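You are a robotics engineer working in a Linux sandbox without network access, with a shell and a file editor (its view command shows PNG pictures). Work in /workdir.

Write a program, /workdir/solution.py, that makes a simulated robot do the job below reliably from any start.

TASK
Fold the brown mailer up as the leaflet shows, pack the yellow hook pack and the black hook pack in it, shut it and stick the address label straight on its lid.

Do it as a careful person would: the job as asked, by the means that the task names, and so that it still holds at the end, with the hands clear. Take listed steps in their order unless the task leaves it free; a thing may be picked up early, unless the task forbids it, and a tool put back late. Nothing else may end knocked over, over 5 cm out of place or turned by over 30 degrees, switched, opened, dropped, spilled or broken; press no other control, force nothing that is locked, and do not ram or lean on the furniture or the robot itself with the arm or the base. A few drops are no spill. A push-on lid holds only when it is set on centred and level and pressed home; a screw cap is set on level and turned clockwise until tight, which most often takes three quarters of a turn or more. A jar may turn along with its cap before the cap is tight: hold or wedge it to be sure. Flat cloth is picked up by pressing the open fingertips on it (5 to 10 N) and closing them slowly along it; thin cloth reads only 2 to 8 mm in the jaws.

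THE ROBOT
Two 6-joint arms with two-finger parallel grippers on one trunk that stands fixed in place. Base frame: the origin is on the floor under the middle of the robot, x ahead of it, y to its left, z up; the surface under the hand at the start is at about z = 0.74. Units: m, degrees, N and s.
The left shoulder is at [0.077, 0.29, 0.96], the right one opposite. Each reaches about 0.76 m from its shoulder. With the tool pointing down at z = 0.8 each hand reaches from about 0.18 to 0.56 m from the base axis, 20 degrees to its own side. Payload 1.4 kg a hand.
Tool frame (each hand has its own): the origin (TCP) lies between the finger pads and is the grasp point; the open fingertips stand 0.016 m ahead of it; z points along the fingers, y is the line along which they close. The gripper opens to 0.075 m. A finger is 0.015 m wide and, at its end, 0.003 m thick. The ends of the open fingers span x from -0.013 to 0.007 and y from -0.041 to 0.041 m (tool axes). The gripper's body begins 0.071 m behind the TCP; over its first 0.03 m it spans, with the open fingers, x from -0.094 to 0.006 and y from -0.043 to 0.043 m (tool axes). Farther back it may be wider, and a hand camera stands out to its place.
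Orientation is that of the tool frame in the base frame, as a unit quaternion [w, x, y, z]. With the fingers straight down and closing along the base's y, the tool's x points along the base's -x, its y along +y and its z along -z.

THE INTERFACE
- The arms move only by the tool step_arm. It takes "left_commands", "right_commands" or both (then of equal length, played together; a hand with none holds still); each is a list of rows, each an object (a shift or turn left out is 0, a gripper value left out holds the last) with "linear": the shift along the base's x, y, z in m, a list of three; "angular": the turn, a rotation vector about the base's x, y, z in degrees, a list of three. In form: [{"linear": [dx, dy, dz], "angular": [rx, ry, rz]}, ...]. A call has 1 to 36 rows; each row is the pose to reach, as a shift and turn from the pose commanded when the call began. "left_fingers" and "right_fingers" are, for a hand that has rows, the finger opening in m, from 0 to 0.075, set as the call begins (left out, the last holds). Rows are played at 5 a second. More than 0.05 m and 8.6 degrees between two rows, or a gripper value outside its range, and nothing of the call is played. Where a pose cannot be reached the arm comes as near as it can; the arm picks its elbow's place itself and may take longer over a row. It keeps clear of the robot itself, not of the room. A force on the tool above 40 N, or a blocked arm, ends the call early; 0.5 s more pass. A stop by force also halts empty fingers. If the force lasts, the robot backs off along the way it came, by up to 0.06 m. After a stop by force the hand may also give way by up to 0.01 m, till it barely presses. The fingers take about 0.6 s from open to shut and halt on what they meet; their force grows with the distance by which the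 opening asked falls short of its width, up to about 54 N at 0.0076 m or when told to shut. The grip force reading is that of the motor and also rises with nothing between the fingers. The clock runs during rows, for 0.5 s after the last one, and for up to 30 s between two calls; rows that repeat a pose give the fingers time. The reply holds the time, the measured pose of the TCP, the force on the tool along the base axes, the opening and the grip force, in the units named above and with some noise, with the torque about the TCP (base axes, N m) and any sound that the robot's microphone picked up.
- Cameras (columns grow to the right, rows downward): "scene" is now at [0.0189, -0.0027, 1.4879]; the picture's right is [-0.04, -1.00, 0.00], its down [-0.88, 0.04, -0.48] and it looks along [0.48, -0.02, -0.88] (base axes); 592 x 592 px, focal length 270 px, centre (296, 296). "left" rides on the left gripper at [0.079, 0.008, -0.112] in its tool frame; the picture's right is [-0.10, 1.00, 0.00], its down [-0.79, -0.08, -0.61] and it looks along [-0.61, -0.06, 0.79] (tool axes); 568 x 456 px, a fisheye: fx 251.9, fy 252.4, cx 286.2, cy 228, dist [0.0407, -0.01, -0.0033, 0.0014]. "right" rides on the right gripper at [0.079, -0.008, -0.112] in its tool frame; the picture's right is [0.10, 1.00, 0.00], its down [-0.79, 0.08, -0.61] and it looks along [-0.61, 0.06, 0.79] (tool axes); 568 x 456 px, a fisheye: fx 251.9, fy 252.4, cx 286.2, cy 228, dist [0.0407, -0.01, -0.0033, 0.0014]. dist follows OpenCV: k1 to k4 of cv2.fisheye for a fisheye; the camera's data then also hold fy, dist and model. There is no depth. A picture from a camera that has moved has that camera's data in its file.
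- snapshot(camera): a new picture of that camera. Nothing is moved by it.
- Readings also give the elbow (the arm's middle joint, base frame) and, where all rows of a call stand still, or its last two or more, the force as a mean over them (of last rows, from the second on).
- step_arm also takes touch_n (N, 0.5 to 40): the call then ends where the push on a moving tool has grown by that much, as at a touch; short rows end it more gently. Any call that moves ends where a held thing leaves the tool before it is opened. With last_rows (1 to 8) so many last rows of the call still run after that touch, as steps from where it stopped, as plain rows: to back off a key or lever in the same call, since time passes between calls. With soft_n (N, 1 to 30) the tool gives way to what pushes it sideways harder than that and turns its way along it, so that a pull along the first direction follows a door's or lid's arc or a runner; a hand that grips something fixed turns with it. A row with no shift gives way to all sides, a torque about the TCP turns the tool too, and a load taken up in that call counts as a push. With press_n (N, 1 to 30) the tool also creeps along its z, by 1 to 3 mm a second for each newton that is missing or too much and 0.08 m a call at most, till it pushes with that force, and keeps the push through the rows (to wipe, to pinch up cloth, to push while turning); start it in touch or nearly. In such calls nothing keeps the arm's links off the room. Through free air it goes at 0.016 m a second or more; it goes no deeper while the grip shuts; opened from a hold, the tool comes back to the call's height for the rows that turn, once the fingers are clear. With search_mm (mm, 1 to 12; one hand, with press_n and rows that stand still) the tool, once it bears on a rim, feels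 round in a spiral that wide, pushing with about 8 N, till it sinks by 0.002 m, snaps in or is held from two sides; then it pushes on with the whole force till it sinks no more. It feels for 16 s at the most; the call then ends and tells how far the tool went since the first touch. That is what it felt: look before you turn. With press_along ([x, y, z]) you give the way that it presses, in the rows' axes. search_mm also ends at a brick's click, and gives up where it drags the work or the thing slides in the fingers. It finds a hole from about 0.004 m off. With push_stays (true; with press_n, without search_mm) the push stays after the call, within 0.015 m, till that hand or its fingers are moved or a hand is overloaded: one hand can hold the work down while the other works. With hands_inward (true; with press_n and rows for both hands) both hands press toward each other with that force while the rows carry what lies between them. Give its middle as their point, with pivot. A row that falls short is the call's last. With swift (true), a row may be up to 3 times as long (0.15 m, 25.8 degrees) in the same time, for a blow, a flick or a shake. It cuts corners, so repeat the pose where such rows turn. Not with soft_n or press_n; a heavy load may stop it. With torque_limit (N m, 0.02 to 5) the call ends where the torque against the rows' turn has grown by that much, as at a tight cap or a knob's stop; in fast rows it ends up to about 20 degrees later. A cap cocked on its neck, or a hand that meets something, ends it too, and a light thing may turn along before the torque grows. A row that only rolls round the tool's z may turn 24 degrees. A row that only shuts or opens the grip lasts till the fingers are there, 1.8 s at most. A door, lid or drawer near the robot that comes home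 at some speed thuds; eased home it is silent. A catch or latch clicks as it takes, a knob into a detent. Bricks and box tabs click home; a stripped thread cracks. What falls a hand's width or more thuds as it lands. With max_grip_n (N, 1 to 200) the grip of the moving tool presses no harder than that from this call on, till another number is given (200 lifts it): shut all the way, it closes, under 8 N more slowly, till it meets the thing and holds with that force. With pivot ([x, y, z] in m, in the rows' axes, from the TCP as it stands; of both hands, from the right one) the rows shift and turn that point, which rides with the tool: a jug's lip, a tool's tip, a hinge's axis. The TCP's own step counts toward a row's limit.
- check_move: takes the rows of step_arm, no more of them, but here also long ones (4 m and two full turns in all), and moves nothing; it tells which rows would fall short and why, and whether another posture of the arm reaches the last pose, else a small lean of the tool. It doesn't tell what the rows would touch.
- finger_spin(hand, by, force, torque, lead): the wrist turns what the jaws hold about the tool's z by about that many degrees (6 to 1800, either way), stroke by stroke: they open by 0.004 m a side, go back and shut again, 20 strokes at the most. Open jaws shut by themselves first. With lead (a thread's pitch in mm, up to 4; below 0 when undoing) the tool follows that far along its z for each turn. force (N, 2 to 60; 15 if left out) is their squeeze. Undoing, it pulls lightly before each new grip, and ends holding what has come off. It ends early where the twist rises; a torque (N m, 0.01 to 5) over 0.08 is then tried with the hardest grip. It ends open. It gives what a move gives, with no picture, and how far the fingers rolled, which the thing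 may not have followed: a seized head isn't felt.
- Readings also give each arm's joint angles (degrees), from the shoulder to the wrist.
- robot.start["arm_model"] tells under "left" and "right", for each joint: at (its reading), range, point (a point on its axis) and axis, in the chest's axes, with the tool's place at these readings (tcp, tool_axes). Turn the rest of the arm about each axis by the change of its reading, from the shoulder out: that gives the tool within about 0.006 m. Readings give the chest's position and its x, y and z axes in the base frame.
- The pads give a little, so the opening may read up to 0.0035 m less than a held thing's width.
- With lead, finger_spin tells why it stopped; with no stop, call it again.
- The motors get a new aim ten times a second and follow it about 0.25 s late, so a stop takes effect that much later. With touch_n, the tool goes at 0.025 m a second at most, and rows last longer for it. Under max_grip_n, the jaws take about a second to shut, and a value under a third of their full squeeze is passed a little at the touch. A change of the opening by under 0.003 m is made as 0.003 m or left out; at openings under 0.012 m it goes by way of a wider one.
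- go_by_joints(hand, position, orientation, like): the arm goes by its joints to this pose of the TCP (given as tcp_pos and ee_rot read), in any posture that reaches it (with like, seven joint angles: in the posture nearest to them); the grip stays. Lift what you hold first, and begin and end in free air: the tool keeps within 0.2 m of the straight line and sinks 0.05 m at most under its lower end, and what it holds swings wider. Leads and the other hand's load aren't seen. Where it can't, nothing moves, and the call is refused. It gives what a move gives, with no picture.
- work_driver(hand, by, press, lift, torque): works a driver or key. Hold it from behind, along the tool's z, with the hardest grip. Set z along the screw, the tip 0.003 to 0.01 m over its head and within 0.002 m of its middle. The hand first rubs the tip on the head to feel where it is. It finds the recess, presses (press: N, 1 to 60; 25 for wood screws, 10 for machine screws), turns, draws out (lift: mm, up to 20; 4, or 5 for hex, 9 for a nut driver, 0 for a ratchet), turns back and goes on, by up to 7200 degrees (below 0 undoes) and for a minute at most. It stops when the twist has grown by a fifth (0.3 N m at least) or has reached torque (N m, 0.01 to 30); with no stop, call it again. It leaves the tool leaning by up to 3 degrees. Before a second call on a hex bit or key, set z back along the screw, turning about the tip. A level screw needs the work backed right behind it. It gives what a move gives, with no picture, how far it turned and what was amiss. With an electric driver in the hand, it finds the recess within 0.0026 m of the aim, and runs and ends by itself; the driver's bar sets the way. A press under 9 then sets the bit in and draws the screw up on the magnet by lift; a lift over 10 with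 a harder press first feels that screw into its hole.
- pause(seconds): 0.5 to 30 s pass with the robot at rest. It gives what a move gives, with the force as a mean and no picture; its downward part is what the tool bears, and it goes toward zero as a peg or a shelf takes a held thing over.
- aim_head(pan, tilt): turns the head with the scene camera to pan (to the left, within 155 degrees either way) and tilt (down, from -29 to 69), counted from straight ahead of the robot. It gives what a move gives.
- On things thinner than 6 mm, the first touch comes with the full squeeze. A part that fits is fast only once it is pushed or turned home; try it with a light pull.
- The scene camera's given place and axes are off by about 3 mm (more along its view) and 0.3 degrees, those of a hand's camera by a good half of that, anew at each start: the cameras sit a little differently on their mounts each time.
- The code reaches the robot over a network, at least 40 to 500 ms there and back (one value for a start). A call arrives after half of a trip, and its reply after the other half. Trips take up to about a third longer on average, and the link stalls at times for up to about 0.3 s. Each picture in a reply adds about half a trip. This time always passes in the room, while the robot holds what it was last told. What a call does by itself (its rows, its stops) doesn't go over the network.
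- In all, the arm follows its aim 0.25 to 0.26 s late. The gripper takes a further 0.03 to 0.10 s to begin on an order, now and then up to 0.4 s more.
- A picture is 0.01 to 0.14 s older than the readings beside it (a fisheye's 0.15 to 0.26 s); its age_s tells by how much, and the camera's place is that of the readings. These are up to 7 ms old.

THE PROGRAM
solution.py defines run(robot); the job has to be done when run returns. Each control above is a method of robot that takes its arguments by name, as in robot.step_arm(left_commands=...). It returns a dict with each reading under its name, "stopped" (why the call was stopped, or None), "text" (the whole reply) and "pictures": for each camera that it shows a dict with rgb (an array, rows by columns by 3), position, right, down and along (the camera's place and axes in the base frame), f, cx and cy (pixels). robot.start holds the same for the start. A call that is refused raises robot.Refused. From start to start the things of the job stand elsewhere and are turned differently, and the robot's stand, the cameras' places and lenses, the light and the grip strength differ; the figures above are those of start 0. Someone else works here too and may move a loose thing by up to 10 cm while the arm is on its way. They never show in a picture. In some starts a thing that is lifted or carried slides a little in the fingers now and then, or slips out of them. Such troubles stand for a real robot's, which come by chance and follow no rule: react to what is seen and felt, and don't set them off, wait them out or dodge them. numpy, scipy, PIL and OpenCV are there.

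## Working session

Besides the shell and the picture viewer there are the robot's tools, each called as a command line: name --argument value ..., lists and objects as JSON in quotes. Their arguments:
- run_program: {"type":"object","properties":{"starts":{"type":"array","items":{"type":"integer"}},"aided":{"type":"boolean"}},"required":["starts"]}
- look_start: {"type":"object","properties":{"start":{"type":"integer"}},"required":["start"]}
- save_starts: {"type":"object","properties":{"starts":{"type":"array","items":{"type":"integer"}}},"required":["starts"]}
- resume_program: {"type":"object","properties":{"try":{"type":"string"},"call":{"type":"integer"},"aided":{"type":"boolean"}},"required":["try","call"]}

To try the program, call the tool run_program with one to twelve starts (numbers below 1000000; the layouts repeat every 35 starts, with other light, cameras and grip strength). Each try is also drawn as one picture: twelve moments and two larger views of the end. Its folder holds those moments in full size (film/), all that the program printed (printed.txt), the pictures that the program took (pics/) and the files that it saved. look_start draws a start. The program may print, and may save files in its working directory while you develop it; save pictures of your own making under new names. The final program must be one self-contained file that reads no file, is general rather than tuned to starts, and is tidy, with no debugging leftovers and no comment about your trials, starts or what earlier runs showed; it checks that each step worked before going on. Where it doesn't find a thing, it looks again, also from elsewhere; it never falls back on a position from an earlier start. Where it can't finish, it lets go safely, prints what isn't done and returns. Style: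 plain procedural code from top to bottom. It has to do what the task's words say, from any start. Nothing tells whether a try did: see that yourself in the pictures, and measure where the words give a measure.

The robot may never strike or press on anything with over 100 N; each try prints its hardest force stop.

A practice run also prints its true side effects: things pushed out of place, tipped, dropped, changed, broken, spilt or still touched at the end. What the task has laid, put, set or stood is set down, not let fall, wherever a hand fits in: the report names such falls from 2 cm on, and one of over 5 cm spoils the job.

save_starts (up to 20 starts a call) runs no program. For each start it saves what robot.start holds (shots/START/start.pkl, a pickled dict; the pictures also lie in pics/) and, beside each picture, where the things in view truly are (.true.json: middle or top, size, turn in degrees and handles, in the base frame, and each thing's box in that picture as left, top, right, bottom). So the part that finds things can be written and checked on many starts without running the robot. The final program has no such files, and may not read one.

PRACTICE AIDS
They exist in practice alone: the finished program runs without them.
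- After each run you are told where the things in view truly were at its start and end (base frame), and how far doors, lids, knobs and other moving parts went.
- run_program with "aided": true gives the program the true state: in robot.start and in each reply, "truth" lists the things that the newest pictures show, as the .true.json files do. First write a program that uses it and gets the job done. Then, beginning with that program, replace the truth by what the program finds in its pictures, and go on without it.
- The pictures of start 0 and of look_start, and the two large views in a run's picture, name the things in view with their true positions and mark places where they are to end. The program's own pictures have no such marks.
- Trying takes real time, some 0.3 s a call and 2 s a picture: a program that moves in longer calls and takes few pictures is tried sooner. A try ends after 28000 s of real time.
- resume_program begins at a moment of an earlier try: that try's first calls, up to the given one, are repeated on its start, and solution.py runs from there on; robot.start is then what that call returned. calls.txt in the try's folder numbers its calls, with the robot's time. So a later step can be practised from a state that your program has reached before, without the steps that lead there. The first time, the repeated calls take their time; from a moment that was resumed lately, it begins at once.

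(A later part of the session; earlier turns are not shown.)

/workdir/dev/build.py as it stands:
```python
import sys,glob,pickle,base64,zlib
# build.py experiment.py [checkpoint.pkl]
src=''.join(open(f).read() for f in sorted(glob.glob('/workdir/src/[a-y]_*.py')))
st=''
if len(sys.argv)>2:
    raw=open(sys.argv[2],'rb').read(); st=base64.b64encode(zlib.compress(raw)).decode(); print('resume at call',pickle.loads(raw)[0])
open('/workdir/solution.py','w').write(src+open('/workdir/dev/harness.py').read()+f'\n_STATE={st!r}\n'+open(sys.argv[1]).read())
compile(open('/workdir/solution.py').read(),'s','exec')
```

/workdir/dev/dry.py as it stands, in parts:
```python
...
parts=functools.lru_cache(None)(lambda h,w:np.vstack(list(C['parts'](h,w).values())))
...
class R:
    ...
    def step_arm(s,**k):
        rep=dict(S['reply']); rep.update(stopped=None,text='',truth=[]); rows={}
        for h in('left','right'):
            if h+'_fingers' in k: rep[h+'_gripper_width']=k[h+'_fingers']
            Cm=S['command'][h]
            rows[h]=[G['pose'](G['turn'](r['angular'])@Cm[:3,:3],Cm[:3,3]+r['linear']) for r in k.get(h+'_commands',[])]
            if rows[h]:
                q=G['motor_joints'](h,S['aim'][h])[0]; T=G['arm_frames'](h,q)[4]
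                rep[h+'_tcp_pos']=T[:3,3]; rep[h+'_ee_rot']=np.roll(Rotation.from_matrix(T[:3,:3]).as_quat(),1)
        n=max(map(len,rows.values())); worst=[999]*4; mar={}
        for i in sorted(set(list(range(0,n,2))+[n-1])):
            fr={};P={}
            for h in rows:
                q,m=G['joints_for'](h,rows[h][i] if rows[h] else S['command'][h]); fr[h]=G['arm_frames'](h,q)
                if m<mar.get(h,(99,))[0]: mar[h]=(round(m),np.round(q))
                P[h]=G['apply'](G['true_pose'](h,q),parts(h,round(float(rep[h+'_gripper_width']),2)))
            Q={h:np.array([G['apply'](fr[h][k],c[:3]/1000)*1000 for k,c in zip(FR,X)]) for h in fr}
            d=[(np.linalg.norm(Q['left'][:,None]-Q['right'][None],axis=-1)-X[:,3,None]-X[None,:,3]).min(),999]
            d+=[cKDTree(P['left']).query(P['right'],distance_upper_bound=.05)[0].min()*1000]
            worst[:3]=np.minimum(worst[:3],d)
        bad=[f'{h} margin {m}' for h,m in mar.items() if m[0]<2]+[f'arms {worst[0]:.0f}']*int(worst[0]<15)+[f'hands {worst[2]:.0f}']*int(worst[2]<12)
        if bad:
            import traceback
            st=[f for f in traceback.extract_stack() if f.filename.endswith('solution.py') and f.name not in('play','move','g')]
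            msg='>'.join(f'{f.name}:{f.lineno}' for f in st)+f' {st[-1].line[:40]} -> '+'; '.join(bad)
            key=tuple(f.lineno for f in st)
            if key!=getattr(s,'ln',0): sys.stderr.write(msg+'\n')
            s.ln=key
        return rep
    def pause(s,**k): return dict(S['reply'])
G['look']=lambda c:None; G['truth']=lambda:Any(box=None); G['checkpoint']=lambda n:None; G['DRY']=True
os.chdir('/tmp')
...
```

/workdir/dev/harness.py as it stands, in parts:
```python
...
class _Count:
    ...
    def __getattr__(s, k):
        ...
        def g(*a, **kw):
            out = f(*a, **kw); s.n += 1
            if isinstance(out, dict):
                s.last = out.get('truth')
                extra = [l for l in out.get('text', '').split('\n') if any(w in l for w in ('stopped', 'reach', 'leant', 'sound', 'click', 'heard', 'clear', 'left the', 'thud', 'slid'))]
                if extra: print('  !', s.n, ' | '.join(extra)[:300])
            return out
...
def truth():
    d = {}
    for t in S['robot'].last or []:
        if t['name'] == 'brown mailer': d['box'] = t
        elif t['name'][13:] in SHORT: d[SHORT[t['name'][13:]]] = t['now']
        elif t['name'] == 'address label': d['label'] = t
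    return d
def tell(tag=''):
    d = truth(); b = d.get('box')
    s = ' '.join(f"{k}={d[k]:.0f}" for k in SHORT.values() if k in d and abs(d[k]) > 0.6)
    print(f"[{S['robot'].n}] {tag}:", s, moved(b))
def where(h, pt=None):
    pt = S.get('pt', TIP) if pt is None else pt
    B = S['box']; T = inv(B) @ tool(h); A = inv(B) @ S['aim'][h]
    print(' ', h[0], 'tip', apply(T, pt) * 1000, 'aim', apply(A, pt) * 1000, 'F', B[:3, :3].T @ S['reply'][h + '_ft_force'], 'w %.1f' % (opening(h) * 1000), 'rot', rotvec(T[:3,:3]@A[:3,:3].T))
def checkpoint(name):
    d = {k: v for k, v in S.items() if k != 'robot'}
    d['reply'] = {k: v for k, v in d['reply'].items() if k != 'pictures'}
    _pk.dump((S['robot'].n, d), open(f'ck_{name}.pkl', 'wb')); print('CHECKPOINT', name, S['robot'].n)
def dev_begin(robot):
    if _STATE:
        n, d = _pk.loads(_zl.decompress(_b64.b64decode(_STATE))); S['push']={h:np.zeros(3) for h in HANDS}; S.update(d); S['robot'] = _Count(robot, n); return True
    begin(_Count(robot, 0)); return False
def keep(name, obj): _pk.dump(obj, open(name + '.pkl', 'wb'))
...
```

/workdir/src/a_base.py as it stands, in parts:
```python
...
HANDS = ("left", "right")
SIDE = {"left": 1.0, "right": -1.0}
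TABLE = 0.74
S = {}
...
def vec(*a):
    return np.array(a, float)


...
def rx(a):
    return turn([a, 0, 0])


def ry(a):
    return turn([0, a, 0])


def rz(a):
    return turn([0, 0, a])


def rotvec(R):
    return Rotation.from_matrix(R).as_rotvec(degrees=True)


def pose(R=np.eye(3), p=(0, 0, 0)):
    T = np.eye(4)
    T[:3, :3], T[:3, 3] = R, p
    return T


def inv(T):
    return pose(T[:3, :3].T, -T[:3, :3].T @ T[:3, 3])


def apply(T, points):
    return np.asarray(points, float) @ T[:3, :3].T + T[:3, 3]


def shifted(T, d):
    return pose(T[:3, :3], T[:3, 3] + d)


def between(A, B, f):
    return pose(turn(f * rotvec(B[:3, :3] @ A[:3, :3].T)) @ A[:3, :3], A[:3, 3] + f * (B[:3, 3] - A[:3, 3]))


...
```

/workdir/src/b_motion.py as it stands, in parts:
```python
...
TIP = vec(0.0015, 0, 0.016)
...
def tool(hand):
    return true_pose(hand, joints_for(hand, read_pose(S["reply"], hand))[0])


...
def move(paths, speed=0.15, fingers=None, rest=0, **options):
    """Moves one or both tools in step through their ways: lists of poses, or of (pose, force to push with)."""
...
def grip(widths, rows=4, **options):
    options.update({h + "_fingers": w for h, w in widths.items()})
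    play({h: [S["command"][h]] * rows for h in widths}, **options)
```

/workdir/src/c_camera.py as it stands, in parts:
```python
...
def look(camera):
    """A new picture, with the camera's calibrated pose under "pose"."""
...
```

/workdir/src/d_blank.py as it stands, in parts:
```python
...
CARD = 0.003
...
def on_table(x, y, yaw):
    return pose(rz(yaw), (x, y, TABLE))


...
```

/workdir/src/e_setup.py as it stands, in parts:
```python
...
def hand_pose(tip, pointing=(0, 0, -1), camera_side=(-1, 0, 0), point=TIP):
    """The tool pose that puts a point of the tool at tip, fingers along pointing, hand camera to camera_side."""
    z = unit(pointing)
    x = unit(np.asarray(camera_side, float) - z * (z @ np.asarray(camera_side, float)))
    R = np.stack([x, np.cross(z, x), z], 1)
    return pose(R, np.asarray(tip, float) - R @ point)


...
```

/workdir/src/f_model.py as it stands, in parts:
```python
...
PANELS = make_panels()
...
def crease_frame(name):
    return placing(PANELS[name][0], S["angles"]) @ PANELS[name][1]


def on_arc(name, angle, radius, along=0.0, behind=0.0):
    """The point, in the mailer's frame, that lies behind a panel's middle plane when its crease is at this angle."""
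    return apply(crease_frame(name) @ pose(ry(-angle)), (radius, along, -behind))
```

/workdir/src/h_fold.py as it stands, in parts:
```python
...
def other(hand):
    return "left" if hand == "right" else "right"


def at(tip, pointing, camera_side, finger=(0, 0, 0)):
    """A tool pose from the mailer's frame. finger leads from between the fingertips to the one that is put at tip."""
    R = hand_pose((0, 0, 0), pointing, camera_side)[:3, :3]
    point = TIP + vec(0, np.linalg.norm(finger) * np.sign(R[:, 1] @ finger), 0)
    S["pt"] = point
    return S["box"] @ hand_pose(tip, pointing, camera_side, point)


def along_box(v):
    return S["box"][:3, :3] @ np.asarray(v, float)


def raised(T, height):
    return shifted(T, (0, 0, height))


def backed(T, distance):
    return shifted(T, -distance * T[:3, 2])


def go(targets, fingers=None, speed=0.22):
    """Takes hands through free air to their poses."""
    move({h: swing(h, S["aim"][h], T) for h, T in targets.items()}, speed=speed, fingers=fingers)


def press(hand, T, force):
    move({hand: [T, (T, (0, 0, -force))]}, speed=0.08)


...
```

```bash
cd /workdir && python3 - <<'E'
s=open('src/h_fold.py').read()
s=s[:s.index('def press(')]
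s+='''def slanted(hand, tip, lean, pitch=0, roll=0, finger=0.0):
    """The pose of a hand that leans out to its own side and points forward by pitch, with its fingertips at tip.
    Its camera faces the robot at roll 0 and its own side at roll 90; finger above 0 takes the outer fingertip."""
    s = SIDE[hand]
    R = ry(-pitch) @ rx(-s * lean) @ rz(-s * roll)
    return at(tip, R @ (0, 0, -1), R @ (-1, 0, 0), R @ (0, s * finger, 0))


def hold(hand, u, v, lean=35, pitch=0, force=26):
    """Presses the mailer onto the table with the shut fingers."""
    T = slanted(hand, (u, v, CARD), lean, pitch)
    go({hand: raised(T, 0.025)}, {hand: 0})
    move({hand: [T, (T, (0, 0, -force))]}, speed=0.08)
    S["hold"] = hand, T, force


def let_go(height=0.03):
    hand, T, _ = S.pop("hold")
    move({hand: [T, raised(T, height)]}, speed=0.12)


def work(hand, steps, **options):
    """Moves a hand through poses and forces, while the holding hand pushes the other way."""
    steps = [step if isinstance(step, tuple) else (step, np.zeros(3)) for step in steps]
    paths = {hand: steps}
    if "hold" in S:
        holder, T, force = S["hold"]
        paths[holder] = [(T, vec(-0.5 * push[0], -0.5 * push[1], -force)) for _, push in steps]
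    return move(paths, **options)


def tangent(name, angle):
    return along_box((crease_frame(name) @ pose(ry(-angle)))[:3, 2])


def outward(name, angle):
    return along_box((crease_frame(name) @ pose(ry(-angle)))[:3, 0])


def angle_at(name, point):
    """The angle at which a panel passes through a point of the base frame."""
    x, _, z = apply(inv(S["box"] @ crease_frame(name)), point)
    return (np.degrees(np.arctan2(z, x)) + 90) % 360 - 90


def feel_table(hand, T):
    """Sets the fingertip on the table at pose T, and gives how much higher than thought it lies."""
    move({hand: [raised(T, 0.008), T, (T, (0, 0, -3))]}, speed=0.06, rest=1)
    return tool(hand)[2, 3] - T[2, 3]


def flick(hand, name, u, length, force, angle):
    """Pushes a fingertip against a flat panel's edge and drags the edge up, so that it stays a little up."""
    s = SIDE[hand]
    edge = lambda a, r=length: slanted(hand, on_arc(name, a, r, -s * u, 0.0015), 12, finger=0.02)
    start = edge(0, length + 0.008)
    go({hand: raised(start, 0.03)}, {hand: 0.04})
    level = feel_table(hand, start)
    pushes = [(raised(edge(a), level), -force * outward(name, a)) for a in np.linspace(0, angle, 4)]
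    work(hand, [(edge(0), 1.3 * pushes[0][1] - [0, 0, 2])], speed=0.02, rest=1)
    work(hand, pushes, speed=0.05, rest=10)
    where(hand); tell('flicked')
    work(hand, [pushes[-1][0], raised(edge(angle, length + 0.012), level)], speed=0.08)
    return level


def scoop(hand, name, u, length, level):
    """Slides the outer fingertip along the table in under a panel's raised edge."""
    s = SIDE[hand]
    low = lambda r, z: raised(slanted(hand, on_arc(name, 0, r, -s * u, 0.0015), 35, finger=0.02), level + z)
    work(hand, [low(length + 0.014, 0.015), low(length + 0.01, 0.001), (low(length + 0.008, 0), vec(0, 0, -1.5)),
                (low(length - 0.01, 0), along_box((0, -2 * s, -1)))], speed=0.05)
    where(hand); tell('scooped')


def bend(hand, name, way, moment, speed=0.07, rest=0, behind=0.0045, finger=0.0):
    """Pushes a panel round its crease with the fingertips. way: rows of angle, radius, along, lean, pitch, roll."""
    way = np.array(way, float)
    legs = [np.linspace(a, b, 1 + max(1, int(abs(b[0] - a[0]) / 12)))[1:] for a, b in zip(way, way[1:])]
    steps = []
    for angle, radius, along, lean, pitch, roll in np.vstack([way[:1]] + legs):
        T = slanted(hand, on_arc(name, angle, radius, along, behind), lean, pitch, roll, finger)
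        steps.append((T, moment / radius * np.clip((angle - S["angles"][name]) / 20, 0, 1) * tangent(name, angle)))
        check(hand, T, {name: angle})
    work(hand, steps, speed=speed, rest=rest)
'''
open('src/h_fold.py','w').write(s)
h=open('dev/harness.py').read()
h+='''
LONG={'F':'front','B':'back','Lid':'lid','T':'flap',**{a[0]+k:f'{a} {n}' for a in HANDS for k,n in dict(fe='front ear',be='back ear',o='outer',t='top',i='inner',w='wing').items()}}
def check(*a,**k): pass
def sync(tag='',**dry):
    if globals().get('DRY'): S['angles'].update({LONG[k]:v for k,v in dry.items()}); return
    d=truth(); b=d.get('box'); tell(tag)
    S['angles'].update({LONG[k]:v for k,v in dry.items()})
    S['angles'].update({n:d[k] for k,n in LONG.items() if k in d})
    if b:
        T=on_table(b['centre'][0],b['centre'][1],b['yaw']+90)
        if '_off' not in S: S['_off']=S['box'][:3,3]-T[:3,3]
        S['box']=shifted(T,S['_off'])
'''
open('dev/harness.py','w').write(h)
d=open('dev/dry.py').read()
d=d.replace("G['look']=lambda c:None;","""PART=functools.lru_cache(None)(lambda h,w:C['parts'](h,w))
def gaps(h,T,w,ang):
    import cv2
    out=[]; T=G['inv'](S['box'])@T; tip=G['apply'](T,S['pt'])
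    for part,P in PART(h,round(float(w),3)).items():
        P=G['apply'](T,P); P=P[np.linalg.norm(P-tip,axis=1)>0.012]
        out.append((P[:,2].min()*1000,part,'table'))
        for n,(par,cr,ol) in G['PANELS'].items():
            Q=G['apply'](G['inv'](G['placing'](n,ang)),P); Q=Q[abs(Q[:,2]-0.0015)<0.012]
            Q=Q[np.all((Q[:,:2]>ol[:,:2].min(0)-.012)&(Q[:,:2]<ol[:,:2].max(0)+.012),1)]
            if len(Q):
                c=(ol[:,:2]*1000).astype(np.float32); e=np.array([max(0,-cv2.pointPolygonTest(c,(float(q[0]*1000),float(q[1]*1000)),True)) for q in Q])
                out.append((np.hypot(e,(Q[:,2]-0.0015)*1000).min()-1.5,part,n))
    return sorted(out)
def check(h,T,ang={},w=None,tag=''):
    g=gaps(h,T,S['reply'][h+'_gripper_width'] if w is None else w,{**S['angles'],**ang})
    if 'hold' in S and S['hold'][0]!=h:
        pt=S['pt']; S['pt']=G['TIP']; g+=[(a,'HOLD '+b,c) for a,b,c in gaps(S['hold'][0],S['hold'][1],0,{**S['angles'],**ang}) if c not in('table','floor') and not c.endswith('outer')]; S['pt']=pt
    bad=[f'{b}/{c} {a:.0f}' for a,b,c in sorted(g) if a<(4 if c in ang else 7)]
    if bad: sys.stderr.write(f'  gap {tag}{ {k:round(v) for k,v in ang.items()} }: '+', '.join(bad[:4])+'\\n')
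G['check']=check
G['look']=lambda c:None;""")
d=d.replace("if bad:\n            import traceback","if bad:\n            import traceback").replace("+[f'hands {worst[2]:.0f}']*int(worst[2]<12)","+[f'hands {worst[2]:.0f}']*int(worst[2]<12 and not any(np.any(S['push'][h][:2]) for h in rows))")
d=d.replace("        bad=[f'{h} margin","        if all(rows.values()) or 1:\n            A={h:G['apply'](S['aim'][h],parts(h,round(float(rep[h+'_gripper_width']),2))) for h in rows}; ga=cKDTree(A['left']).query(A['right'],distance_upper_bound=.05)[0].min()*1000\n        bad=[f'aims {ga:.0f}']*int(ga<15)+[f'{h} margin")
open('dev/dry.py','w').write(d)
E
cat > dev/x5.py <<'E'
def lift_by_ear(hand,wall):
    s=SIDE[hand]; e=-1 if wall=='front' else 1; pitch=12 if e<0 else 0
    name=f'{hand} {wall} ear'
    hold(other(hand),e*0.04,-s*0.02,40)
    level=flick(hand,name,e*0.08,0.053,5,28)
    scoop(hand,name,e*0.085,0.053,level)
    P=lambda a,r,u,p,w:raised(slanted(hand,on_arc(name,a,r,-s*e*u,0.0015),35+(55-a)*0.0,p,finger=w/2),level)
    work(hand,[P(20,0.04,0.088,0,0.04),P(40,0.034,0.094,pitch/2,0.04),P(55,0.024,0.1,pitch,0.04)],speed=0.05)
    G=P(55,0.024,0.1,pitch,0.003)
    work(hand,[G],speed=0.06); grip({hand:0.0}); where(hand); tell('pinch')
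    C=S['box']@crease_frame(wall)
    rot=lambda a:C@pose(ry(-a))@inv(C)
    def step(a):
        T=rot(a)@G; p=apply(inv(C),apply(T,TIP))*[1,0,1]
        return T, C[:3,:3]@(0.2*vec(-p[2]/2,0,p[0]+0.01)/(p@p))
    work(hand,[step(a) for a in (5,15,25,35)],speed=0.05,rest=8); where(hand); tell('lifted')
    work(hand,[rot(15)@G]); grip({hand:0.03}); move({hand:backed(S['aim'][hand],0.06)})
    sync('free',**{wall[0].upper():10,hand[0]+wall[0]+'e':30})
    let_go()
def run(robot):
    dev_begin(robot); robot=S['robot']; S['angles']={n:0. for n in PANELS}
    hand,holder='right','left'; s=SIDE[hand]
    move({hand:S['aim'][hand]}); sync()
    lift_by_ear(hand,'front')
    hold(holder,0.03,-s*0.025,40)
    al=-s*0.03
    P=lambda u,z:slanted(hand,(u,s*0.03,z),25,30,90)
    go({hand:P(-0.135,0.04)},{hand:0}); 
    work(hand,[P(-0.133,0.005),P(-0.118,0.005)],speed=0.06); where(hand)
    bend(hand,'front',[(12,0.056,al,25,30,90),(40,0.052,al,25,28,90)],0.22,behind=0.006); where(hand); tell(40)
    bend(hand,'front',[(40,0.052,al,25,28,90),(90,0.048,al,30,18,90)],0.22); where(hand); tell(90)
    bend(hand,'front',[(90,0.048,al,30,18,90),(120,0.048,al,30,10,90)],0.22); where(hand); tell(120)
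    bend(hand,'front',[(120,0.048,al,30,10,90),(145,0.048,al,30,5,90)],0.22,rest=20); where(hand); tell(145); look(hand)
    bend(hand,'front',[(145,0.048,al,30,5,90),(70,0.05,al,30,20,90)],0.0); work(hand,[raised(S['aim'][hand],0.06)])
    sync('rel',F=85); look(hand)
    let_go(0.07)
    checkpoint('a')
    go({hand:slanted(hand,(0.06,s*0.16,0.1),12)})
    lift_by_ear(hand,'back')
    look('scene')
    checkpoint('b')
E
python3 dev/build.py dev/x5.py runs/008_start0/ck_cal.pkl && python3 dev/dry.py
```

```text
resume at call 35
dry ok  gap {'front': 12}: f+/front -1, f-/front -1
  gap {'front': 26}: f-/front -1, f+/front -0
  gap {'front': 40}: f-/front -1, f+/front 1
  gap {'front': 40}: f-/front -1, f+/front -1
  gap {'front': 52}: f-/front -1, f+/front 1
  gap {'front': 65}: f-/front -1, f+/front 3
  gap {'front': 78}: f-/front -1
  gap {'front': 90}: f-/front -1
  gap {'front': 90}: f-/front -1
  gap {'front': 105}: f-/front 0
  gap {'front': 120}: f-/front 2
  gap {'front': 120}: f-/front 2
  gap {'front': 132}: f-/front 3
  gap {'front': 132}: f-/front 3
  gap {'front': 120}: f-/front 2
  gap {'front': 108}: f-/front 0
  gap {'front': 95}: f-/front -1
  gap {'front': 82}: f-/front -1
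  gap {'front': 70}: f-/front -1, f+/front 3
```

resume_program --try "008_start0" --call 35 --aided true

```text
start 0: the program ran to its end; ended at 172 s after 48 calls; force stops 0; side effects: none; picture: runs/032_start0/film.png
truly, at the start (base frame, m): brown mailer middle [0.391, 0.018, 0.741], turned -100.0 degrees; hook pack middle [0.32, 0.259, 0.749], turned -74.0 degrees; brown mailer inside top [0.395, 0.017, 0.743], turned -100.0 degrees; hook pack middle [0.467, 0.33, 0.749], turned 12.0 degrees; address label middle [0.5, -0.372, 0.815], turned -109.0 degrees; brown mailer right front ear middle [0.287, -0.075, 0.741], turned to -0.0 degrees (shut 90.0, open 0.0); brown mailer right outer wall middle [0.37, -0.099, 0.741], turned to -0.0 degrees (shut 90.0, open 0.0); brown mailer right wall top middle [0.364, -0.133, 0.741], turned to 0.0 degrees (shut 90.0, open 0.0); brown mailer right inner wall middle [0.358, -0.165, 0.741], turned to 0.0 degrees (shut 90.0, open 0.0); brown mailer front wall middle [0.306, 0.033, 0.741], turned to 0.0 degrees (shut 90.0, open 0.0); brown mailer right back ear middle [0.456, -0.106, 0.741], turned to 0.0 degrees (shut 90.0, open 0.0); brown mailer left front ear middle [0.327, 0.141, 0.741], turned to -0.0 degrees (shut 90.0, open 0.0); brown mailer back wall middle [0.477, 0.002, 0.741], turned to -0.0 degrees (shut 90.0, open 0.0); brown mailer left outer wall middle [0.413, 0.135, 0.741], turned to -0.0 degrees (shut 90.0, open 0.0); brown mailer left wall top middle [0.419, 0.168, 0.741], turned to 0.0 degrees (shut 90.0, open 0.0); brown mailer left inner wall middle [0.425, 0.201, 0.741], turned to 0.0 degrees (shut 90.0, open 0.0)
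truly, at the end (base frame, m): brown mailer middle [0.409, 0.021, 0.741], turned -88.0 degrees; hook pack middle [0.317, 0.259, 0.749], turned -78.0 degrees; brown mailer inside top [0.413, 0.021, 0.743], turned -88.0 degrees; hook pack middle [0.467, 0.33, 0.749], turned 12.0 degrees; address label middle [0.5, -0.372, 0.815], turned -109.0 degrees; brown mailer back wall middle [0.496, 0.024, 0.748], turned to 12.2 degrees (shut 90.0, open 0.0); brown mailer right back ear middle [0.494, -0.083, 0.759], turned to 28.6 degrees (shut 90.0, open 0.0); brown mailer left back ear middle [0.491, 0.133, 0.748], turned to 0.1 degrees (shut 90.0, open 0.0); brown mailer left outer wall middle [0.406, 0.14, 0.742], turned to 0.0 degrees (shut 90.0, open 0.0); brown mailer right lid wing middle [0.583, -0.073, 0.765], turned to 0.0 degrees (shut 90.0, open 0.0); brown mailer right outer wall middle [0.412, -0.098, 0.742], turned to 0.0 degrees (shut 90.0, open 0.0); brown mailer right wall top middle [0.413, -0.131, 0.742], turned to -0.0 degrees (shut 90.0, open 0.0); brown mailer lid middle [0.579, 0.026, 0.765], turned to -1.3 degrees (shut 90.0, open 0.0); brown mailer left wall top middle [0.405, 0.174, 0.742], turned to 0.1 degrees (shut 90.0, open 0.0); brown mailer right inner wall middle [0.414, -0.165, 0.742], turned to -0.0 degrees (shut 90.0, open 0.0); brown mailer left lid wing middle [0.577, 0.125, 0.764], turned to -1.3 degrees (shut 90.0, open 0.0)
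truly, parts that move: brown mailer right front ear turns from 90 (shut) to 0 (open) degrees: -0 at the start, -0 to 58.8 on the way, 28.8 at the end; brown mailer right outer wall turns from 90 (shut) to 0 (open) degrees: -0 at the start, -0 to 0.2 on the way, 0 at the end; brown mailer right wall top turns from 90 (shut) to 0 (open) degrees: 0 at the start, 0 to 0 on the way, -0 at the end; brown mailer right inner wall turns from 90 (shut) to 0 (open) degrees: 0 at the start, 0 to 0 on the way, -0 at the end; brown mailer front wall turns from 90 (shut) to 0 (open) degrees: 0 at the start, 0 to 41.4 on the way, 16.3 at the end; brown mailer right back ear turns from 90 (shut) to 0 (open) degrees: 0 at the start, 0 to 56.4 on the way, 28.6 at the end; brown mailer left front ear turns from 90 (shut) to 0 (open) degrees: -0 at the start, -0 to -0 on the way, 0 at the end; brown mailer back wall turns from 90 (shut) to 0 (open) degrees: -0 at the start, -0 to 32.8 on the way, 12.2 at the end
  27. ] F [-0.3 -4.9 -1.9] w 40.3 rot [-0.3 -0.4 -0.1]
[42] flicked: rfe=22 
  r tip [ -82.4 -130.9    2.8] aim [ -85.  -128.     1.9] F [-0.9 -7.8  9.7] w 40.0 rot [-0.6  0.3 -1. ]
[44] scooped: rfe=12 
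  ! 45 right hand out of reach, approached as far as the arm can: row 6 (row 6: the arm would meet the robot's body; short by 0.008 m and 3.0 degrees)
  ! 46 right hand out of reach, approached as far as the arm can: row 1 (row 1: the arm would meet the robot's body; short by 0.013 m and 2.0 degrees)
  r tip [ -89.5 -103.7   31. ] aim [ -90.1 -100.4   31.3] F [ 2.9 -6.1  5.9] w 2.3 rot [-0.7  1.  -3. ]
[47] pinch: rfe=59 | box [0.391, 0.019, 0.741] -10.0 t0
  r tip [ -70.8 -102.8   41.6] aim [ -80.3 -100.    43.4] F [-1.4 -7.   2.7] w 2.3 rot [-2.1 -1.4 -3.7]
[48] lifted: F=30 rfe=56 | box [0.391, 0.022, 0.741] -10.0 t0
[51] free: F=11 rfe=29 
  ! 56 right hand out of reach, approached as far as the arm can: row 1 (row 1: the arm would meet the robot's body; short by 0.015 m and 1.0 degrees)
  r tip [-143.2  -21.8   44.1] aim [-143.2  -21.8   44.1] F [-0.3 -2.6  2.2] w 0.0 rot [0. 0. 0.]
  r tip [-111.   -28.1   26.4] aim [-100.2  -30.    30.3] F [-8.  -3.7 -1.3] w 0.0 rot [-0.1  1.5  1.7]
[57] 40: F=25 rfe=29 | box [0.39, 0.021, 0.741] -10.0 t0
  r tip [-89.1 -31.4  41.3] aim [-61.  -30.   49.5] F [-15.5  -5.8   5.4] w 0.0 rot [-0.8  5.2  2.8]
[58] 90: F=41 rfe=29 | box [0.4, 0.025, 0.741] -6.0 t0
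  r tip [-82.9 -39.2  30.7] aim [-36.4 -30.   45.3] F [-12.8  -0.2   4.6] w 0.0 rot [-2.1  9.7  3.3]
[59] 120: F=30 rfe=29 | box [0.41, 0.025, 0.741] -1.0 t0
  r tip [-78.4 -51.1  12.3] aim [-19.8 -30.   32.7] F [-12.7  -2.4   4.2] w 0.0 rot [-4.3 11.9  2.9]
[60] 145: F=12 rfe=29 | box [0.417, 0.025, 0.741] 3.0 t0
[63] rel: F=16 rfe=29 
CHECKPOINT a 65
  r tip [  80.4 -136.3   21.4] aim [  80.  -132.5   26.5] F [-2.1 -6.  -0.7] w 40.3 rot [-1.3 -0.   0.1]
[72] flicked: F=16 rbe=20 | box [0.412, 0.019, 0.741] 4.0 t0
  r tip [  87.3 -134.1    2.8] aim [  85.  -128.     1.5] F [-5.7 -4.3  3.7] w 40.0 rot [-0.7 -0.4 -0.7]
[74] scooped: F=16 rbe=12 
  r tip [  99.1 -101.8   16.4] aim [ 100.  -100.    21.8] F [-0.9 -0.8  1.7] w 2.0 rot [-1.2 -0.3  0.4]
[77] pinch: F=16 rbe=56 | box [0.413, 0.019, 0.741] 4.0 t0
  r tip [  77.5 -101.1   38.5] aim [  80.5 -100.    43.1] F [ 6.3 -0.8 -4.7] w 2.0 rot [-0.1  1.3 -0.7]
[78] lifted: F=16 B=33 Lid=-11 rbe=55 | box [0.41, 0.021, 0.741] 2.0 t0
[81] free: F=16 B=12 Lid=-2 rbe=29 | box [0.409, 0.021, 0.741] 2.0 t0
CHECKPOINT b 83
```

```bash
cd /workdir && cat > dev/x6.py <<'E'
import re
def run(robot):
    dev_begin(robot); robot=S['robot']; S['box']=pose(p=(0,0,TABLE)); data=[]
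    hand='right'; C=S['command'][hand]
    for y in (-0.08,0.03):
      for lean,pitch,roll in ((0,0,0),(35,0,0),(35,15,0),(35,30,0),(0,30,0),(60,0,0),(0,0,90),(25,15,90),(25,30,90),(0,30,90),(45,30,90),(45,15,45),(20,45,90)):
        for z in ((0.005,0.05,0.12) if y<0 else (0.005,)):
            xs=np.arange(0.37,0.37-33*0.007,-0.007)
            Ts=[slanted(hand,(0.37,y,0.15),lean,pitch,roll)]+[slanted(hand,(x,y,z),lean,pitch,roll) for x in xs]
            r=robot.check_move(right_commands=[{"linear":(T[:3,3]-C[:3,3]).tolist(),"angular":rotvec(T[:3,:3]@C[:3,:3].T).tolist()} for T in Ts])
            m=re.search(r'\(row (\d+): ([^;)]*)',r['text'])
            if m:
                i=int(m.group(1))-1; data.append((y,lean,pitch,roll,z,Ts[max(i-1,0)],Ts[i],m.group(2)))
                print(f'{lean},{pitch},{roll},z{z}: {xs[max(0,i-1)]:.3f}{"" if "body" in m.group(2) else m.group(2)[:22]}',end=' | ')
    keep('body',data)
E
python3 dev/build.py dev/x6.py runs/008_start0/ck_cal.pkl; sed -i 's/if extra: print/if extra and k!="check_move": print/' dev/harness.py;  python3 dev/build.py dev/x6.py runs/008_start0/ck_cal.pkl
```

```text
resume at call 35
resume at call 35
```

resume_program --try "008_start0" --call 35

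```text
start 0: the program ran to its end; ended at 82 s after 52 calls; force stops 0; side effects: none; picture: runs/033_start0/film.png
truly, at the start (base frame, m): brown mailer middle [0.391, 0.018, 0.741], turned -100.0 degrees; hook pack middle [0.32, 0.259, 0.749], turned -74.0 degrees; brown mailer inside top [0.395, 0.017, 0.743], turned -100.0 degrees; hook pack middle [0.467, 0.33, 0.749], turned 12.0 degrees; address label middle [0.5, -0.372, 0.815], turned -109.0 degrees; brown mailer right front ear middle [0.287, -0.075, 0.741], turned to -0.0 degrees (shut 90.0, open 0.0); brown mailer right outer wall middle [0.37, -0.099, 0.741], turned to -0.0 degrees (shut 90.0, open 0.0); brown mailer right wall top middle [0.364, -0.133, 0.741], turned to 0.0 degrees (shut 90.0, open 0.0); brown mailer right inner wall middle [0.358, -0.165, 0.741], turned to 0.0 degrees (shut 90.0, open 0.0); brown mailer front wall middle [0.306, 0.033, 0.741], turned to 0.0 degrees (shut 90.0, open 0.0); brown mailer right back ear middle [0.456, -0.106, 0.741], turned to 0.0 degrees (shut 90.0, open 0.0); brown mailer left front ear middle [0.327, 0.141, 0.741], turned to -0.0 degrees (shut 90.0, open 0.0); brown mailer back wall middle [0.477, 0.002, 0.741], turned to -0.0 degrees (shut 90.0, open 0.0); brown mailer left outer wall middle [0.413, 0.135, 0.741], turned to -0.0 degrees (shut 90.0, open 0.0); brown mailer left wall top middle [0.419, 0.168, 0.741], turned to 0.0 degrees (shut 90.0, open 0.0); brown mailer left inner wall middle [0.425, 0.201, 0.741], turned to 0.0 degrees (shut 90.0, open 0.0)
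truly, at the end (base frame, m): brown mailer middle [0.391, 0.018, 0.741], turned -100.0 degrees; hook pack middle [0.32, 0.259, 0.749], turned -74.0 degrees; brown mailer inside top [0.395, 0.017, 0.743], turned -100.0 degrees; hook pack middle [0.467, 0.33, 0.749], turned 12.0 degrees; address label middle [0.5, -0.372, 0.815], turned -109.0 degrees; door lever middle [0.089, 0.464, 1.021], turned to -0.0 degrees (shut 0.0, open 40.0); brown mailer right inner wall middle [0.358, -0.165, 0.741], turned to 0.0 degrees (shut 90.0, open 0.0); brown mailer left inner wall middle [0.425, 0.201, 0.741], turned to 0.0 degrees (shut 90.0, open 0.0); brown mailer left front ear middle [0.327, 0.141, 0.741], turned to -0.0 degrees (shut 90.0, open 0.0); brown mailer right wall top middle [0.364, -0.133, 0.741], turned to 0.0 degrees (shut 90.0, open 0.0); brown mailer left wall top middle [0.419, 0.168, 0.741], turned to 0.0 degrees (shut 90.0, open 0.0); label feeder middle [0.538, -0.385, 0.777], turned -109.0 degrees; brown mailer left outer wall middle [0.413, 0.135, 0.741], turned to -0.0 degrees (shut 90.0, open 0.0); brown mailer right outer wall middle [0.37, -0.099, 0.741], turned to -0.0 degrees (shut 90.0, open 0.0); brown mailer right front ear middle [0.287, -0.075, 0.741], turned to -0.0 degrees (shut 90.0, open 0.0); brown mailer right back ear middle [0.456, -0.106, 0.741], turned to 0.0 degrees (shut 90.0, open 0.0)
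truly, parts that move: brown mailer right front ear turns from 90 (shut) to 0 (open) degrees: -0 at the start, -0 to -0 on the way, -0 at the end; brown mailer right outer wall turns from 90 (shut) to 0 (open) degrees: -0 at the start, -0 to -0 on the way, -0 at the end; brown mailer right wall top turns from 90 (shut) to 0 (open) degrees: 0 at the start, 0 to 0 on the way, 0 at the end; brown mailer right inner wall turns from 90 (shut) to 0 (open) degrees: 0 at the start, 0 to 0 on the way, 0 at the end; brown mailer front wall turns from 90 (shut) to 0 (open) degrees: 0 at the start, 0 to 0 on the way, 0 at the end; brown mailer right back ear turns from 90 (shut) to 0 (open) degrees: 0 at the start, 0 to 0 on the way, 0 at the end; brown mailer left front ear turns from 90 (shut) to 0 (open) degrees: -0 at the start, -0 to -0 on the way, -0 at the end; brown mailer back wall turns from 90 (shut) to 0 (open) degrees: -0 at the start, -0 to -0 on the way, -0 at the end
0,0,0,z0.005: 0.167 | 0,0,0,z0.05: 0.167 | 35,0,0,z0.005: 0.258 | 35,0,0,z0.05: 0.167 | 35,0,0,z0.12: 0.160 | 35,15,0,z0.005: 0.286 | 35,15,0,z0.05: 0.265 | 35,15,0,z0.12: 0.160 | 35,30,0,z0.005: 0.300 | 35,30,0,z0.05: 0.300 | 35,30,0,z0.12: 0.160 | 0,30,0,z0.005: 0.314 | 0,30,0,z0.05: 0.307 | 0,30,0,z0.12: 0.160 | 60,0,0,z0.005: 0.258 | 60,0,0,z0.05: 0.258 | 60,0,0,z0.12: 0.160 | 0,0,90,z0.005: 0.202 | 0,0,90,z0.05: 0.181 | 25,15,90,z0.005: 0.230 | 25,15,90,z0.05: 0.216 | 25,15,90,z0.12: 0.160 | 25,30,90,z0.005: 0.258 | 25,30,90,z0.05: 0.237 | 25,30,90,z0.12: 0.160 | 0,30,90,z0.005: 0.258 | 0,30,90,z0.05: 0.244 | 0,30,90,z0.12: 0.160 | 45,30,90,z0.005: 0.258 | 45,30,90,z0.05: 0.244 | 45,30,90,z0.12: 0.160 | 45,15,45,z0.005: 0.237 | 45,15,45,z0.05: 0.237 | 45,15,45,z0.12: 0.167 | 20,45,90,z0.005: 0.314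 | 20,45,90,z0.05: 0.279 | 20,45,90,z0.12: 0.160 | 0,0,0,z0.005: 0.160 | 35,0,0,z0.005: 0.258 | 35,15,0,z0.005: 0.286 | 35,30,0,z0.005: 0.300 | 0,30,0,z0.005: 0.314 | 60,0,0,z0.005: 0.258 | 0,0,90,z0.005: 0.202 | 25,15,90,z0.005: 0.230 | 25,30,90,z0.005: 0.258 | 0,30,90,z0.005: 0.258 | 45,30,90,z0.005: 0.258 | 45,15,45,z0.005: 0.237 | 20,45,90,z0.005: 0.314 |
```

```bash
cd /workdir && python3 - <<'E'
d=open('dev/dry.py').read()
d=d.replace("n=max(map(len,rows.values())); worst=[999]*4; mar={}","n=max(map(len,rows.values())); worst=[999]*4; mar={}; plate=99")
d=d.replace("            Q={h:np.array(","                plate=min(plate,1000*np.maximum(P[h][:,0]-0.162,P[h][:,2]-0.856).min())\n            Q={h:np.array(")
d=d.replace("bad=[f'aims {ga:.0f}']","bad=[f'plate {plate:.0f}']*int(plate<3)+[f'aims {ga:.0f}']")
d=d.replace("if a<(4 if c in ang else 7)]","if a<(7 if c not in ang else 4 if b[0]!='f' else -9)]")
open('dev/dry.py','w').write(d)
s=open('src/h_fold.py').read()
s=s.replace('def hold(hand, u, v, lean=35, pitch=0, force=26):','def hold(hand, u, v, lean=35, pitch=0, roll=0, force=26):').replace('T = slanted(hand, (u, v, CARD), lean, pitch)','T = slanted(hand, (u, v, CARD), lean, pitch, roll)')
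open('src/h_fold.py','w').write(s)
E
cat > dev/x5.py <<'E'
def lift_by_ear(hand,wall):
    s=SIDE[hand]; e=-1 if wall=='front' else 1
    name=f'{hand} {wall} ear'
    level=flick(hand,name,e*0.08,0.053,5,28)
    scoop(hand,name,e*0.085,0.053,level)
    P=lambda a,r,u,lean,w:raised(slanted(hand,on_arc(name,a,r,-s*e*u,0.0015),lean,finger=w/2),level)
    work(hand,[P(20,0.04,0.088,42,0.04),P(33,0.032,0.094,50,0.03),P(40,0.026,0.097,50,0.016)],speed=0.05,fingers={hand:0.025})
    G=P(40,0.026,0.097,50,0.003)
    work(hand,[G],speed=0.06,fingers={hand:0.0},rest=3); where(hand); tell('pinch')
    C=S['box']@crease_frame(wall)
    rot=lambda a:C@pose(ry(-a))@inv(C)
    def step(a):
        T=rot(a)@G; p=apply(inv(C),apply(T,TIP))*[1,0,1]
        check(hand,T,{wall:a,name:40},w=0.003)
        return T, C[:3,:3]@(0.12*vec(-p[2]/2,0,p[0]+0.01)/(p@p))
    work(hand,[step(a) for a in (5,15,30,45)],speed=0.05,rest=8); where(hand); tell('lifted')
    work(hand,[rot(20)@G]); grip({hand:0.02}); move({hand:backed(S['aim'][hand],0.06)})
    sync('free',**{wall[0].upper():18,hand[0]+wall[0]+'e':18})
    let_go()
def run(robot):
    dev_begin(robot); robot=S['robot']; S['angles']={n:0. for n in PANELS}
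    hand,holder='right','left'; s=SIDE[hand]
    move({hand:S['aim'][hand]}); sync()
    hold(holder,-0.035,-s*0.02,40)
    lift_by_ear(hand,'front')
    hold(holder,0.03,-s*0.02,40)
    al=-s*0.03; a0=S['angles']['front']
    def P(a,out=0):
        T=slanted(hand,on_arc('front',a,0.061,al,0.0015)-[0.005+out,0,0],25,20,90)
        return backed(T,-0.012)
    go({hand:raised(P(a0,0.012),0.04)},{hand:0}); 
    push=lambda a:(P(a),along_box(4.5*ry(-min(30,90-a))[:,0]))
    work(hand,[P(a0,0.012),P(a0,0.002),push(a0+2),push(40)],speed=0.06); where(hand); tell(40)
    work(hand,[push(55),push(70)],speed=0.06); where(hand); tell(70)
    bend(hand,'front',[(85,0.049,al,25,20,90),(120,0.048,al,30,10,90)],0.22); where(hand); tell(120)
    bend(hand,'front',[(120,0.048,al,30,10,90),(145,0.048,al,30,5,90)],0.22,rest=20); where(hand); tell(145); look(hand)
    bend(hand,'front',[(145,0.048,al,30,5,90),(70,0.05,al,30,20,90)],0.0); work(hand,[raised(S['aim'][hand],0.06)])
    sync('rel',F=85); look(hand)
    let_go(0.07)
    checkpoint('a')
    go({hand:slanted(hand,(0.06,s*0.16,0.1),12)})
    hold(holder,0.0,-s*0.03,35,0,90)
    lift_by_ear(hand,'back')
    look('scene')
    checkpoint('b')
E
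python3 dev/build.py dev/x5.py runs/008_start0/ck_cal.pkl && python3 dev/dry.py
```

```text
resume at call 35
dry okrun:724>lift_by_ear:706>work:583 return move(paths, **options) -> plate -2
run:724>lift_by_ear:708>work:583 return move(paths, **options) -> plate -2
  gap {'front': 30, 'right front ear': 40}: body/right inner 5
  gap {'front': 45, 'right front ear': 40}: body/table -9, body/right inner -1, f-/right top -1, f-/right inner -1
```

```bash
cd /workdir && cat >> src/h_fold.py <<'E'


def drag(goal, spots):
    """Presses both hands on the mailer, at spots in its own frame, and slides it to the goal pose."""
    ways = {h: [hand_pose(apply(between(S["box"], goal, f), (*spots[h], CARD)), (0, -0.4 * SIDE[h], -1), (-1, 0.6 * SIDE[h], 0))
                for f in np.linspace(0, 1, 7)] for h in HANDS}
    go({h: raised(way[0], 0.04) for h, way in ways.items()}, {h: 0 for h in HANDS})
    paths = {}
    for hand, way in ways.items():
        pull = 1.8 * (way[-1][:3, 3] - way[-2][:3, 3]) / (np.linalg.norm(way[-1][:3, 3] - way[-2][:3, 3]) + 0.001)
        down = vec(0, 0, -8)
        paths[hand] = [way[0], (way[0], down)] + [(T, down + pull) for T in way[1:]] + [(way[-1], down), way[-1], raised(way[-1], 0.04)]
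    move(paths, speed=0.08)
E
python3 - <<'E'
s=open('/workdir/dev/x5.py').read()
s=s.replace("P(20,0.04,0.088,42,0.04),P(33,0.032,0.094,50,0.03),P(40,0.026,0.097,50,0.016)","P(20,0.04,0.088,40,0.025),P(35,0.032,0.094,42,0.025),P(48,0.026,0.097,42,0.016)").replace("P(40,0.026,0.097,50,0.003)","P(48,0.026,0.097,42,0.003)").replace("name:40","name:48").replace("(5,15,30,45)","(5,15,30,40)")
s=s.replace("""    hold(holder,-0.035""","""    goal=on_table(0.39,0.0,4)
    drag(goal,{h:(0,SIDE[h]*0.13) for h in HANDS})
    if globals().get('DRY'): S['box']=goal
    sync('dragged')
    hold(holder,-0.035""")
open('/workdir/dev/x5.py','w').write(s)
E
python3 dev/build.py dev/x5.py runs/008_start0/ck_cal.pkl && python3 dev/dry.py
```

```text
resume at call 35
dry ok  gap {'front': 40, 'right front ear': 48}: body/right inner 5
```

resume_program --try "008_start0" --call 35 --aided true

```text
start 0: the program ran to its end; ended at 181 s after 47 calls; force stops 0; side effects: none; picture: runs/034_start0/film.png
truly, at the start (base frame, m): brown mailer middle [0.391, 0.018, 0.741], turned -100.0 degrees; hook pack middle [0.32, 0.259, 0.749], turned -74.0 degrees; brown mailer inside top [0.395, 0.017, 0.743], turned -100.0 degrees; hook pack middle [0.467, 0.33, 0.749], turned 12.0 degrees; address label middle [0.5, -0.372, 0.815], turned -109.0 degrees; brown mailer right front ear middle [0.287, -0.075, 0.741], turned to -0.0 degrees (shut 90.0, open 0.0); brown mailer right outer wall middle [0.37, -0.099, 0.741], turned to -0.0 degrees (shut 90.0, open 0.0); brown mailer right wall top middle [0.364, -0.133, 0.741], turned to 0.0 degrees (shut 90.0, open 0.0); brown mailer right inner wall middle [0.358, -0.165, 0.741], turned to 0.0 degrees (shut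 90.0, open 0.0); brown mailer front wall middle [0.306, 0.033, 0.741], turned to 0.0 degrees (shut 90.0, open 0.0); brown mailer right back ear middle [0.456, -0.106, 0.741], turned to 0.0 degrees (shut 90.0, open 0.0); brown mailer left front ear middle [0.327, 0.141, 0.741], turned to -0.0 degrees (shut 90.0, open 0.0); brown mailer back wall middle [0.477, 0.002, 0.741], turned to -0.0 degrees (shut 90.0, open 0.0); brown mailer left outer wall middle [0.413, 0.135, 0.741], turned to -0.0 degrees (shut 90.0, open 0.0); brown mailer left wall top middle [0.419, 0.168, 0.741], turned to 0.0 degrees (shut 90.0, open 0.0); brown mailer left inner wall middle [0.425, 0.201, 0.741], turned to 0.0 degrees (shut 90.0, open 0.0)
truly, at the end (base frame, m): brown mailer middle [0.388, 0.012, 0.742], turned -95.0 degrees; hook pack middle [0.32, 0.259, 0.749], turned -74.0 degrees; brown mailer inside top [0.392, 0.012, 0.743], turned -95.0 degrees; hook pack middle [0.467, 0.33, 0.749], turned 12.0 degrees; address label middle [0.5, -0.372, 0.815], turned -109.0 degrees; brown mailer right back ear middle [0.46, -0.102, 0.76], turned to 25.2 degrees (shut 90.0, open 0.0); brown mailer left outer wall middle [0.398, 0.131, 0.742], turned to 0.1 degrees (shut 90.0, open 0.0); brown mailer back wall middle [0.474, 0.005, 0.75], turned to 15.7 degrees (shut 90.0, open 0.0); brown mailer front wall middle [0.302, 0.02, 0.742], turned to 0.0 degrees (shut 90.0, open 0.0); brown mailer right wall top middle [0.374, -0.14, 0.742], turned to 0.1 degrees (shut 90.0, open 0.0); brown mailer left back ear middle [0.482, 0.114, 0.749], turned to 0.0 degrees (shut 90.0, open 0.0); brown mailer right outer wall middle [0.377, -0.106, 0.742], turned to 0.1 degrees (shut 90.0, open 0.0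); brown mailer right inner wall middle [0.371, -0.173, 0.742], turned to -0.0 degrees (shut 90.0, open 0.0); brown mailer left wall top middle [0.401, 0.165, 0.742], turned to 0.1 degrees (shut 90.0, open 0.0); brown mailer left front ear middle [0.312, 0.129, 0.742], turned to 0.0 degrees (shut 90.0, open 0.0); brown mailer right lid wing middle [0.547, -0.102, 0.773], turned to 0.0 degrees (shut 90.0, open 0.0)
truly, parts that move: brown mailer right front ear turns from 90 (shut) to 0 (open) degrees: -0 at the start, -0 to 0.5 on the way, 0.5 at the end; brown mailer right outer wall turns from 90 (shut) to 0 (open) degrees: -0 at the start, -0 to 0.1 on the way, 0.1 at the end; brown mailer right wall top turns from 90 (shut) to 0 (open) degrees: 0 at the start, 0 to 0.1 on the way, 0.1 at the end; brown mailer right inner wall turns from 90 (shut) to 0 (open) degrees: 0 at the start, 0 to 0 on the way, -0 at the end; brown mailer front wall turns from 90 (shut) to 0 (open) degrees: 0 at the start, 0 to 0.1 on the way, 0 at the end; brown mailer right back ear turns from 90 (shut) to 0 (open) degrees: 0 at the start, 0 to 48.7 on the way, 25.2 at the end; brown mailer left front ear turns from 90 (shut) to 0 (open) degrees: -0 at the start, -0 to -0 on the way, 0 at the end; brown mailer back wall turns from 90 (shut) to 0 (open) degrees: -0 at the start, -0 to 40.3 on the way, 15.7 at the end
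[36] :  | box [0.391, 0.018, 0.741] -10.0 t0
[38] dragged:  | box [0.389, 0.008, 0.742] -4.0 t0
  r tip [ -74.1 -117.7   27.6] aim [ -80.  -132.5   26.7] F [ 1.6  0.3 -2.3] w 40.0 rot [ 2.8 -1.2  0.1]
[44] flicked:  | box [0.388, 0.008, 0.741] -4.0 t0
  r tip [ -86.7 -133.5    2.7] aim [ -85.  -128.     1.7] F [-2.4 -5.2  7.3] w 40.0 rot [-1.3  0.7 -0.8]
[46] scooped:  | box [0.388, 0.011, 0.741] -5.0 t0
  r tip [ -98.8 -104.3   19.9] aim [ -97.  -103.5   21.5] F [-0.9  1.3  0.9] w 0.0 rot [-0.2  0.2  0. ]
[48] pinch:  | box [0.388, 0.013, 0.741] -6.0 t0
  r tip [ -70.6 -100.2   48.9] aim [ -74.7 -103.5   42.8] F [-2.2 -0.2  1.4] w 0.0 rot [ 1.2 -0.1 -0.9]
[49] lifted:  
[52] free:  
  r tip [-81.8 -13.8  47.7] aim [-105.5  -24.9   29.3] F [-0.6  0.6 -1.8] w 0.0 rot [ 2.9 -5.2 -1.8]
[57] 40:  | box [0.388, 0.012, 0.741] -5.0 t0
  r tip [-53.8 -15.4  66.8] aim [-80.1 -24.9  48.1] F [-0.5 -0.1 -2.4] w 0.0 rot [ 2.7 -5.6 -2.2]
[58] 70:  
  r tip [-15.7 -33.3  47.6] aim [-36.4 -30.   45.3] F [-3.  -1.6  0.7] w 0.0 rot [-0.6 -4.4 -2. ]
[59] 120:  
  r tip [-10.3 -38.2  26.4] aim [-19.8 -30.   32.7] F [-2.5 -0.5  0.6] w 0.0 rot [-1.9 -2.  -1.1]
[60] 145:  
[63] rel:  
CHECKPOINT a 65
  r tip [  81.4 -134.    18.6] aim [  80.  -132.5   26.4] F [ 1.2 -5.3 -1.7] w 40.3 rot [-0.6 -0.2  0.1]
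[72] flicked: rbe=17 
  r tip [  85.9 -133.9    2.6] aim [  85.  -128.     1.3] F [-2.3 -3.5  4.3] w 40.0 rot [-0.9 -0.1 -0.5]
[74] scooped: rbe=8 
  r tip [  95.6 -105.3   20.5] aim [  97.  -103.5   21.2] F [ 1.4 -0.7  2.5] w 2.0 rot [0.  0.4 0.3]
[76] pinch: rbe=48 
  r tip [  72.6 -104.2   41.1] aim [  74.9 -103.5   42.6] F [ 4.  -1.1 -3.2] w 2.0 rot [-0.1  0.3  0. ]
[77] lifted: B=40 rbe=48 
[80] free: B=16 rbe=25 
CHECKPOINT b 82
```

```bash
cd /workdir && python3 - <<'E'
s=open('src/h_fold.py').read()
a=s.index('def flick('); b=s.index('def scoop(')
s=s[:a]+'''def flick(hand, name, u, length, force, angle):
    """Pushes a fingertip against a flat panel's edge and drags the edge up, so that it stays a little up."""
    s = SIDE[hand]
    edge = lambda a, r=length: slanted(hand, on_arc(name, a, r, -s * u, 0.0015), 8, finger=0.03)
    start = edge(0, length + 0.007)
    go({hand: raised(start, 0.03)}, {hand: 0.06})
    level = feel_table(hand, start)
    brief(hand,name)
    down, inward = vec(0, 0, -1.5), -force * outward(name, 0)
    work(hand, [raised(start, level + 0.002), raised(start, level), (raised(start, level), down),
                (raised(edge(0), level), down + inward)], speed=0.02, rest=2)
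    brief(hand,name)
    work(hand, [(raised(edge(0), level), inward)], rest=2)
    brief(hand,name)
    for a in np.linspace(0, angle, 5)[1:]:
        work(hand, [(raised(edge(a), level), 1.2 * tangent(name, a) - force * outward(name, a))], speed=0.04)
        brief(hand,name)
    work(hand, [(S['aim'][hand],S['push'][hand])]*1, rest=8)
    work(hand, [raised(edge(angle), level), raised(edge(angle, length + 0.012), level)], speed=0.08)
    brief(hand,name); print()
    return level


'''+s[b:]
open('src/h_fold.py','w').write(s)
open('dev/harness.py','a').write('''
def brief(hand,name):
    p=apply(inv(S['box']@crease_frame(name))@tool(hand),S['pt'])*1000; F=(S['box']@crease_frame(name))[:3,:3].T@S['reply'][hand+'_ft_force']; k=[k for k,n in LONG.items() if n==name][0]
    print(f'({p[0]:.1f},{p[2]+1.5:.1f}|{F[0]:.0f},{F[2]:.0f}|{truth().get(k,-99):.1f})',end=' ')
''')
E
cp dev/x5.py dev/x5_walls.py
cat > dev/x6.py <<'E'
def run(robot):
    dev_begin(robot); robot=S['robot']; S['angles']={n:0. for n in PANELS}
    move({'right':S['aim']['right']}); sync()
    for hand in ('right','left'):
        s=SIDE[hand]; holder=other(hand)
        for name,u,L,ang in ((' front ear',-0.08,0.053,32),(' back ear',0.08,0.053,32),(' outer',0.0,0.128,22)):
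            hold(holder,u*0.45,-s*0.02,40)
            print(hand+name)
            level=flick(hand,hand+name,u,L,5,ang)
            if name==' back ear' and hand=='right':
                T=lambda z:slanted(hand,(u,s*0.125,z),12,finger=0.03)
                work(hand,[T(0.04),T(0.012),(T(0.004),vec(0,0,-5))],rest=10,speed=0.05); tell('flat'); work(hand,[T(0.04)]); tell('rel')
            move({hand:raised(S['aim'][hand],0.04)}); let_go(); sync(); S['angles']={n:0. for n in PANELS}
        go({hand:slanted(hand,(0,s*0.1,0.1),30),holder:slanted(holder,(0,-s*0.1,0.1),30)})
E
python3 dev/build.py dev/x6.py runs/008_start0/ck_cal.pkl && python3 dev/dry.py
```

```text
resume at call 35
dry ok
```

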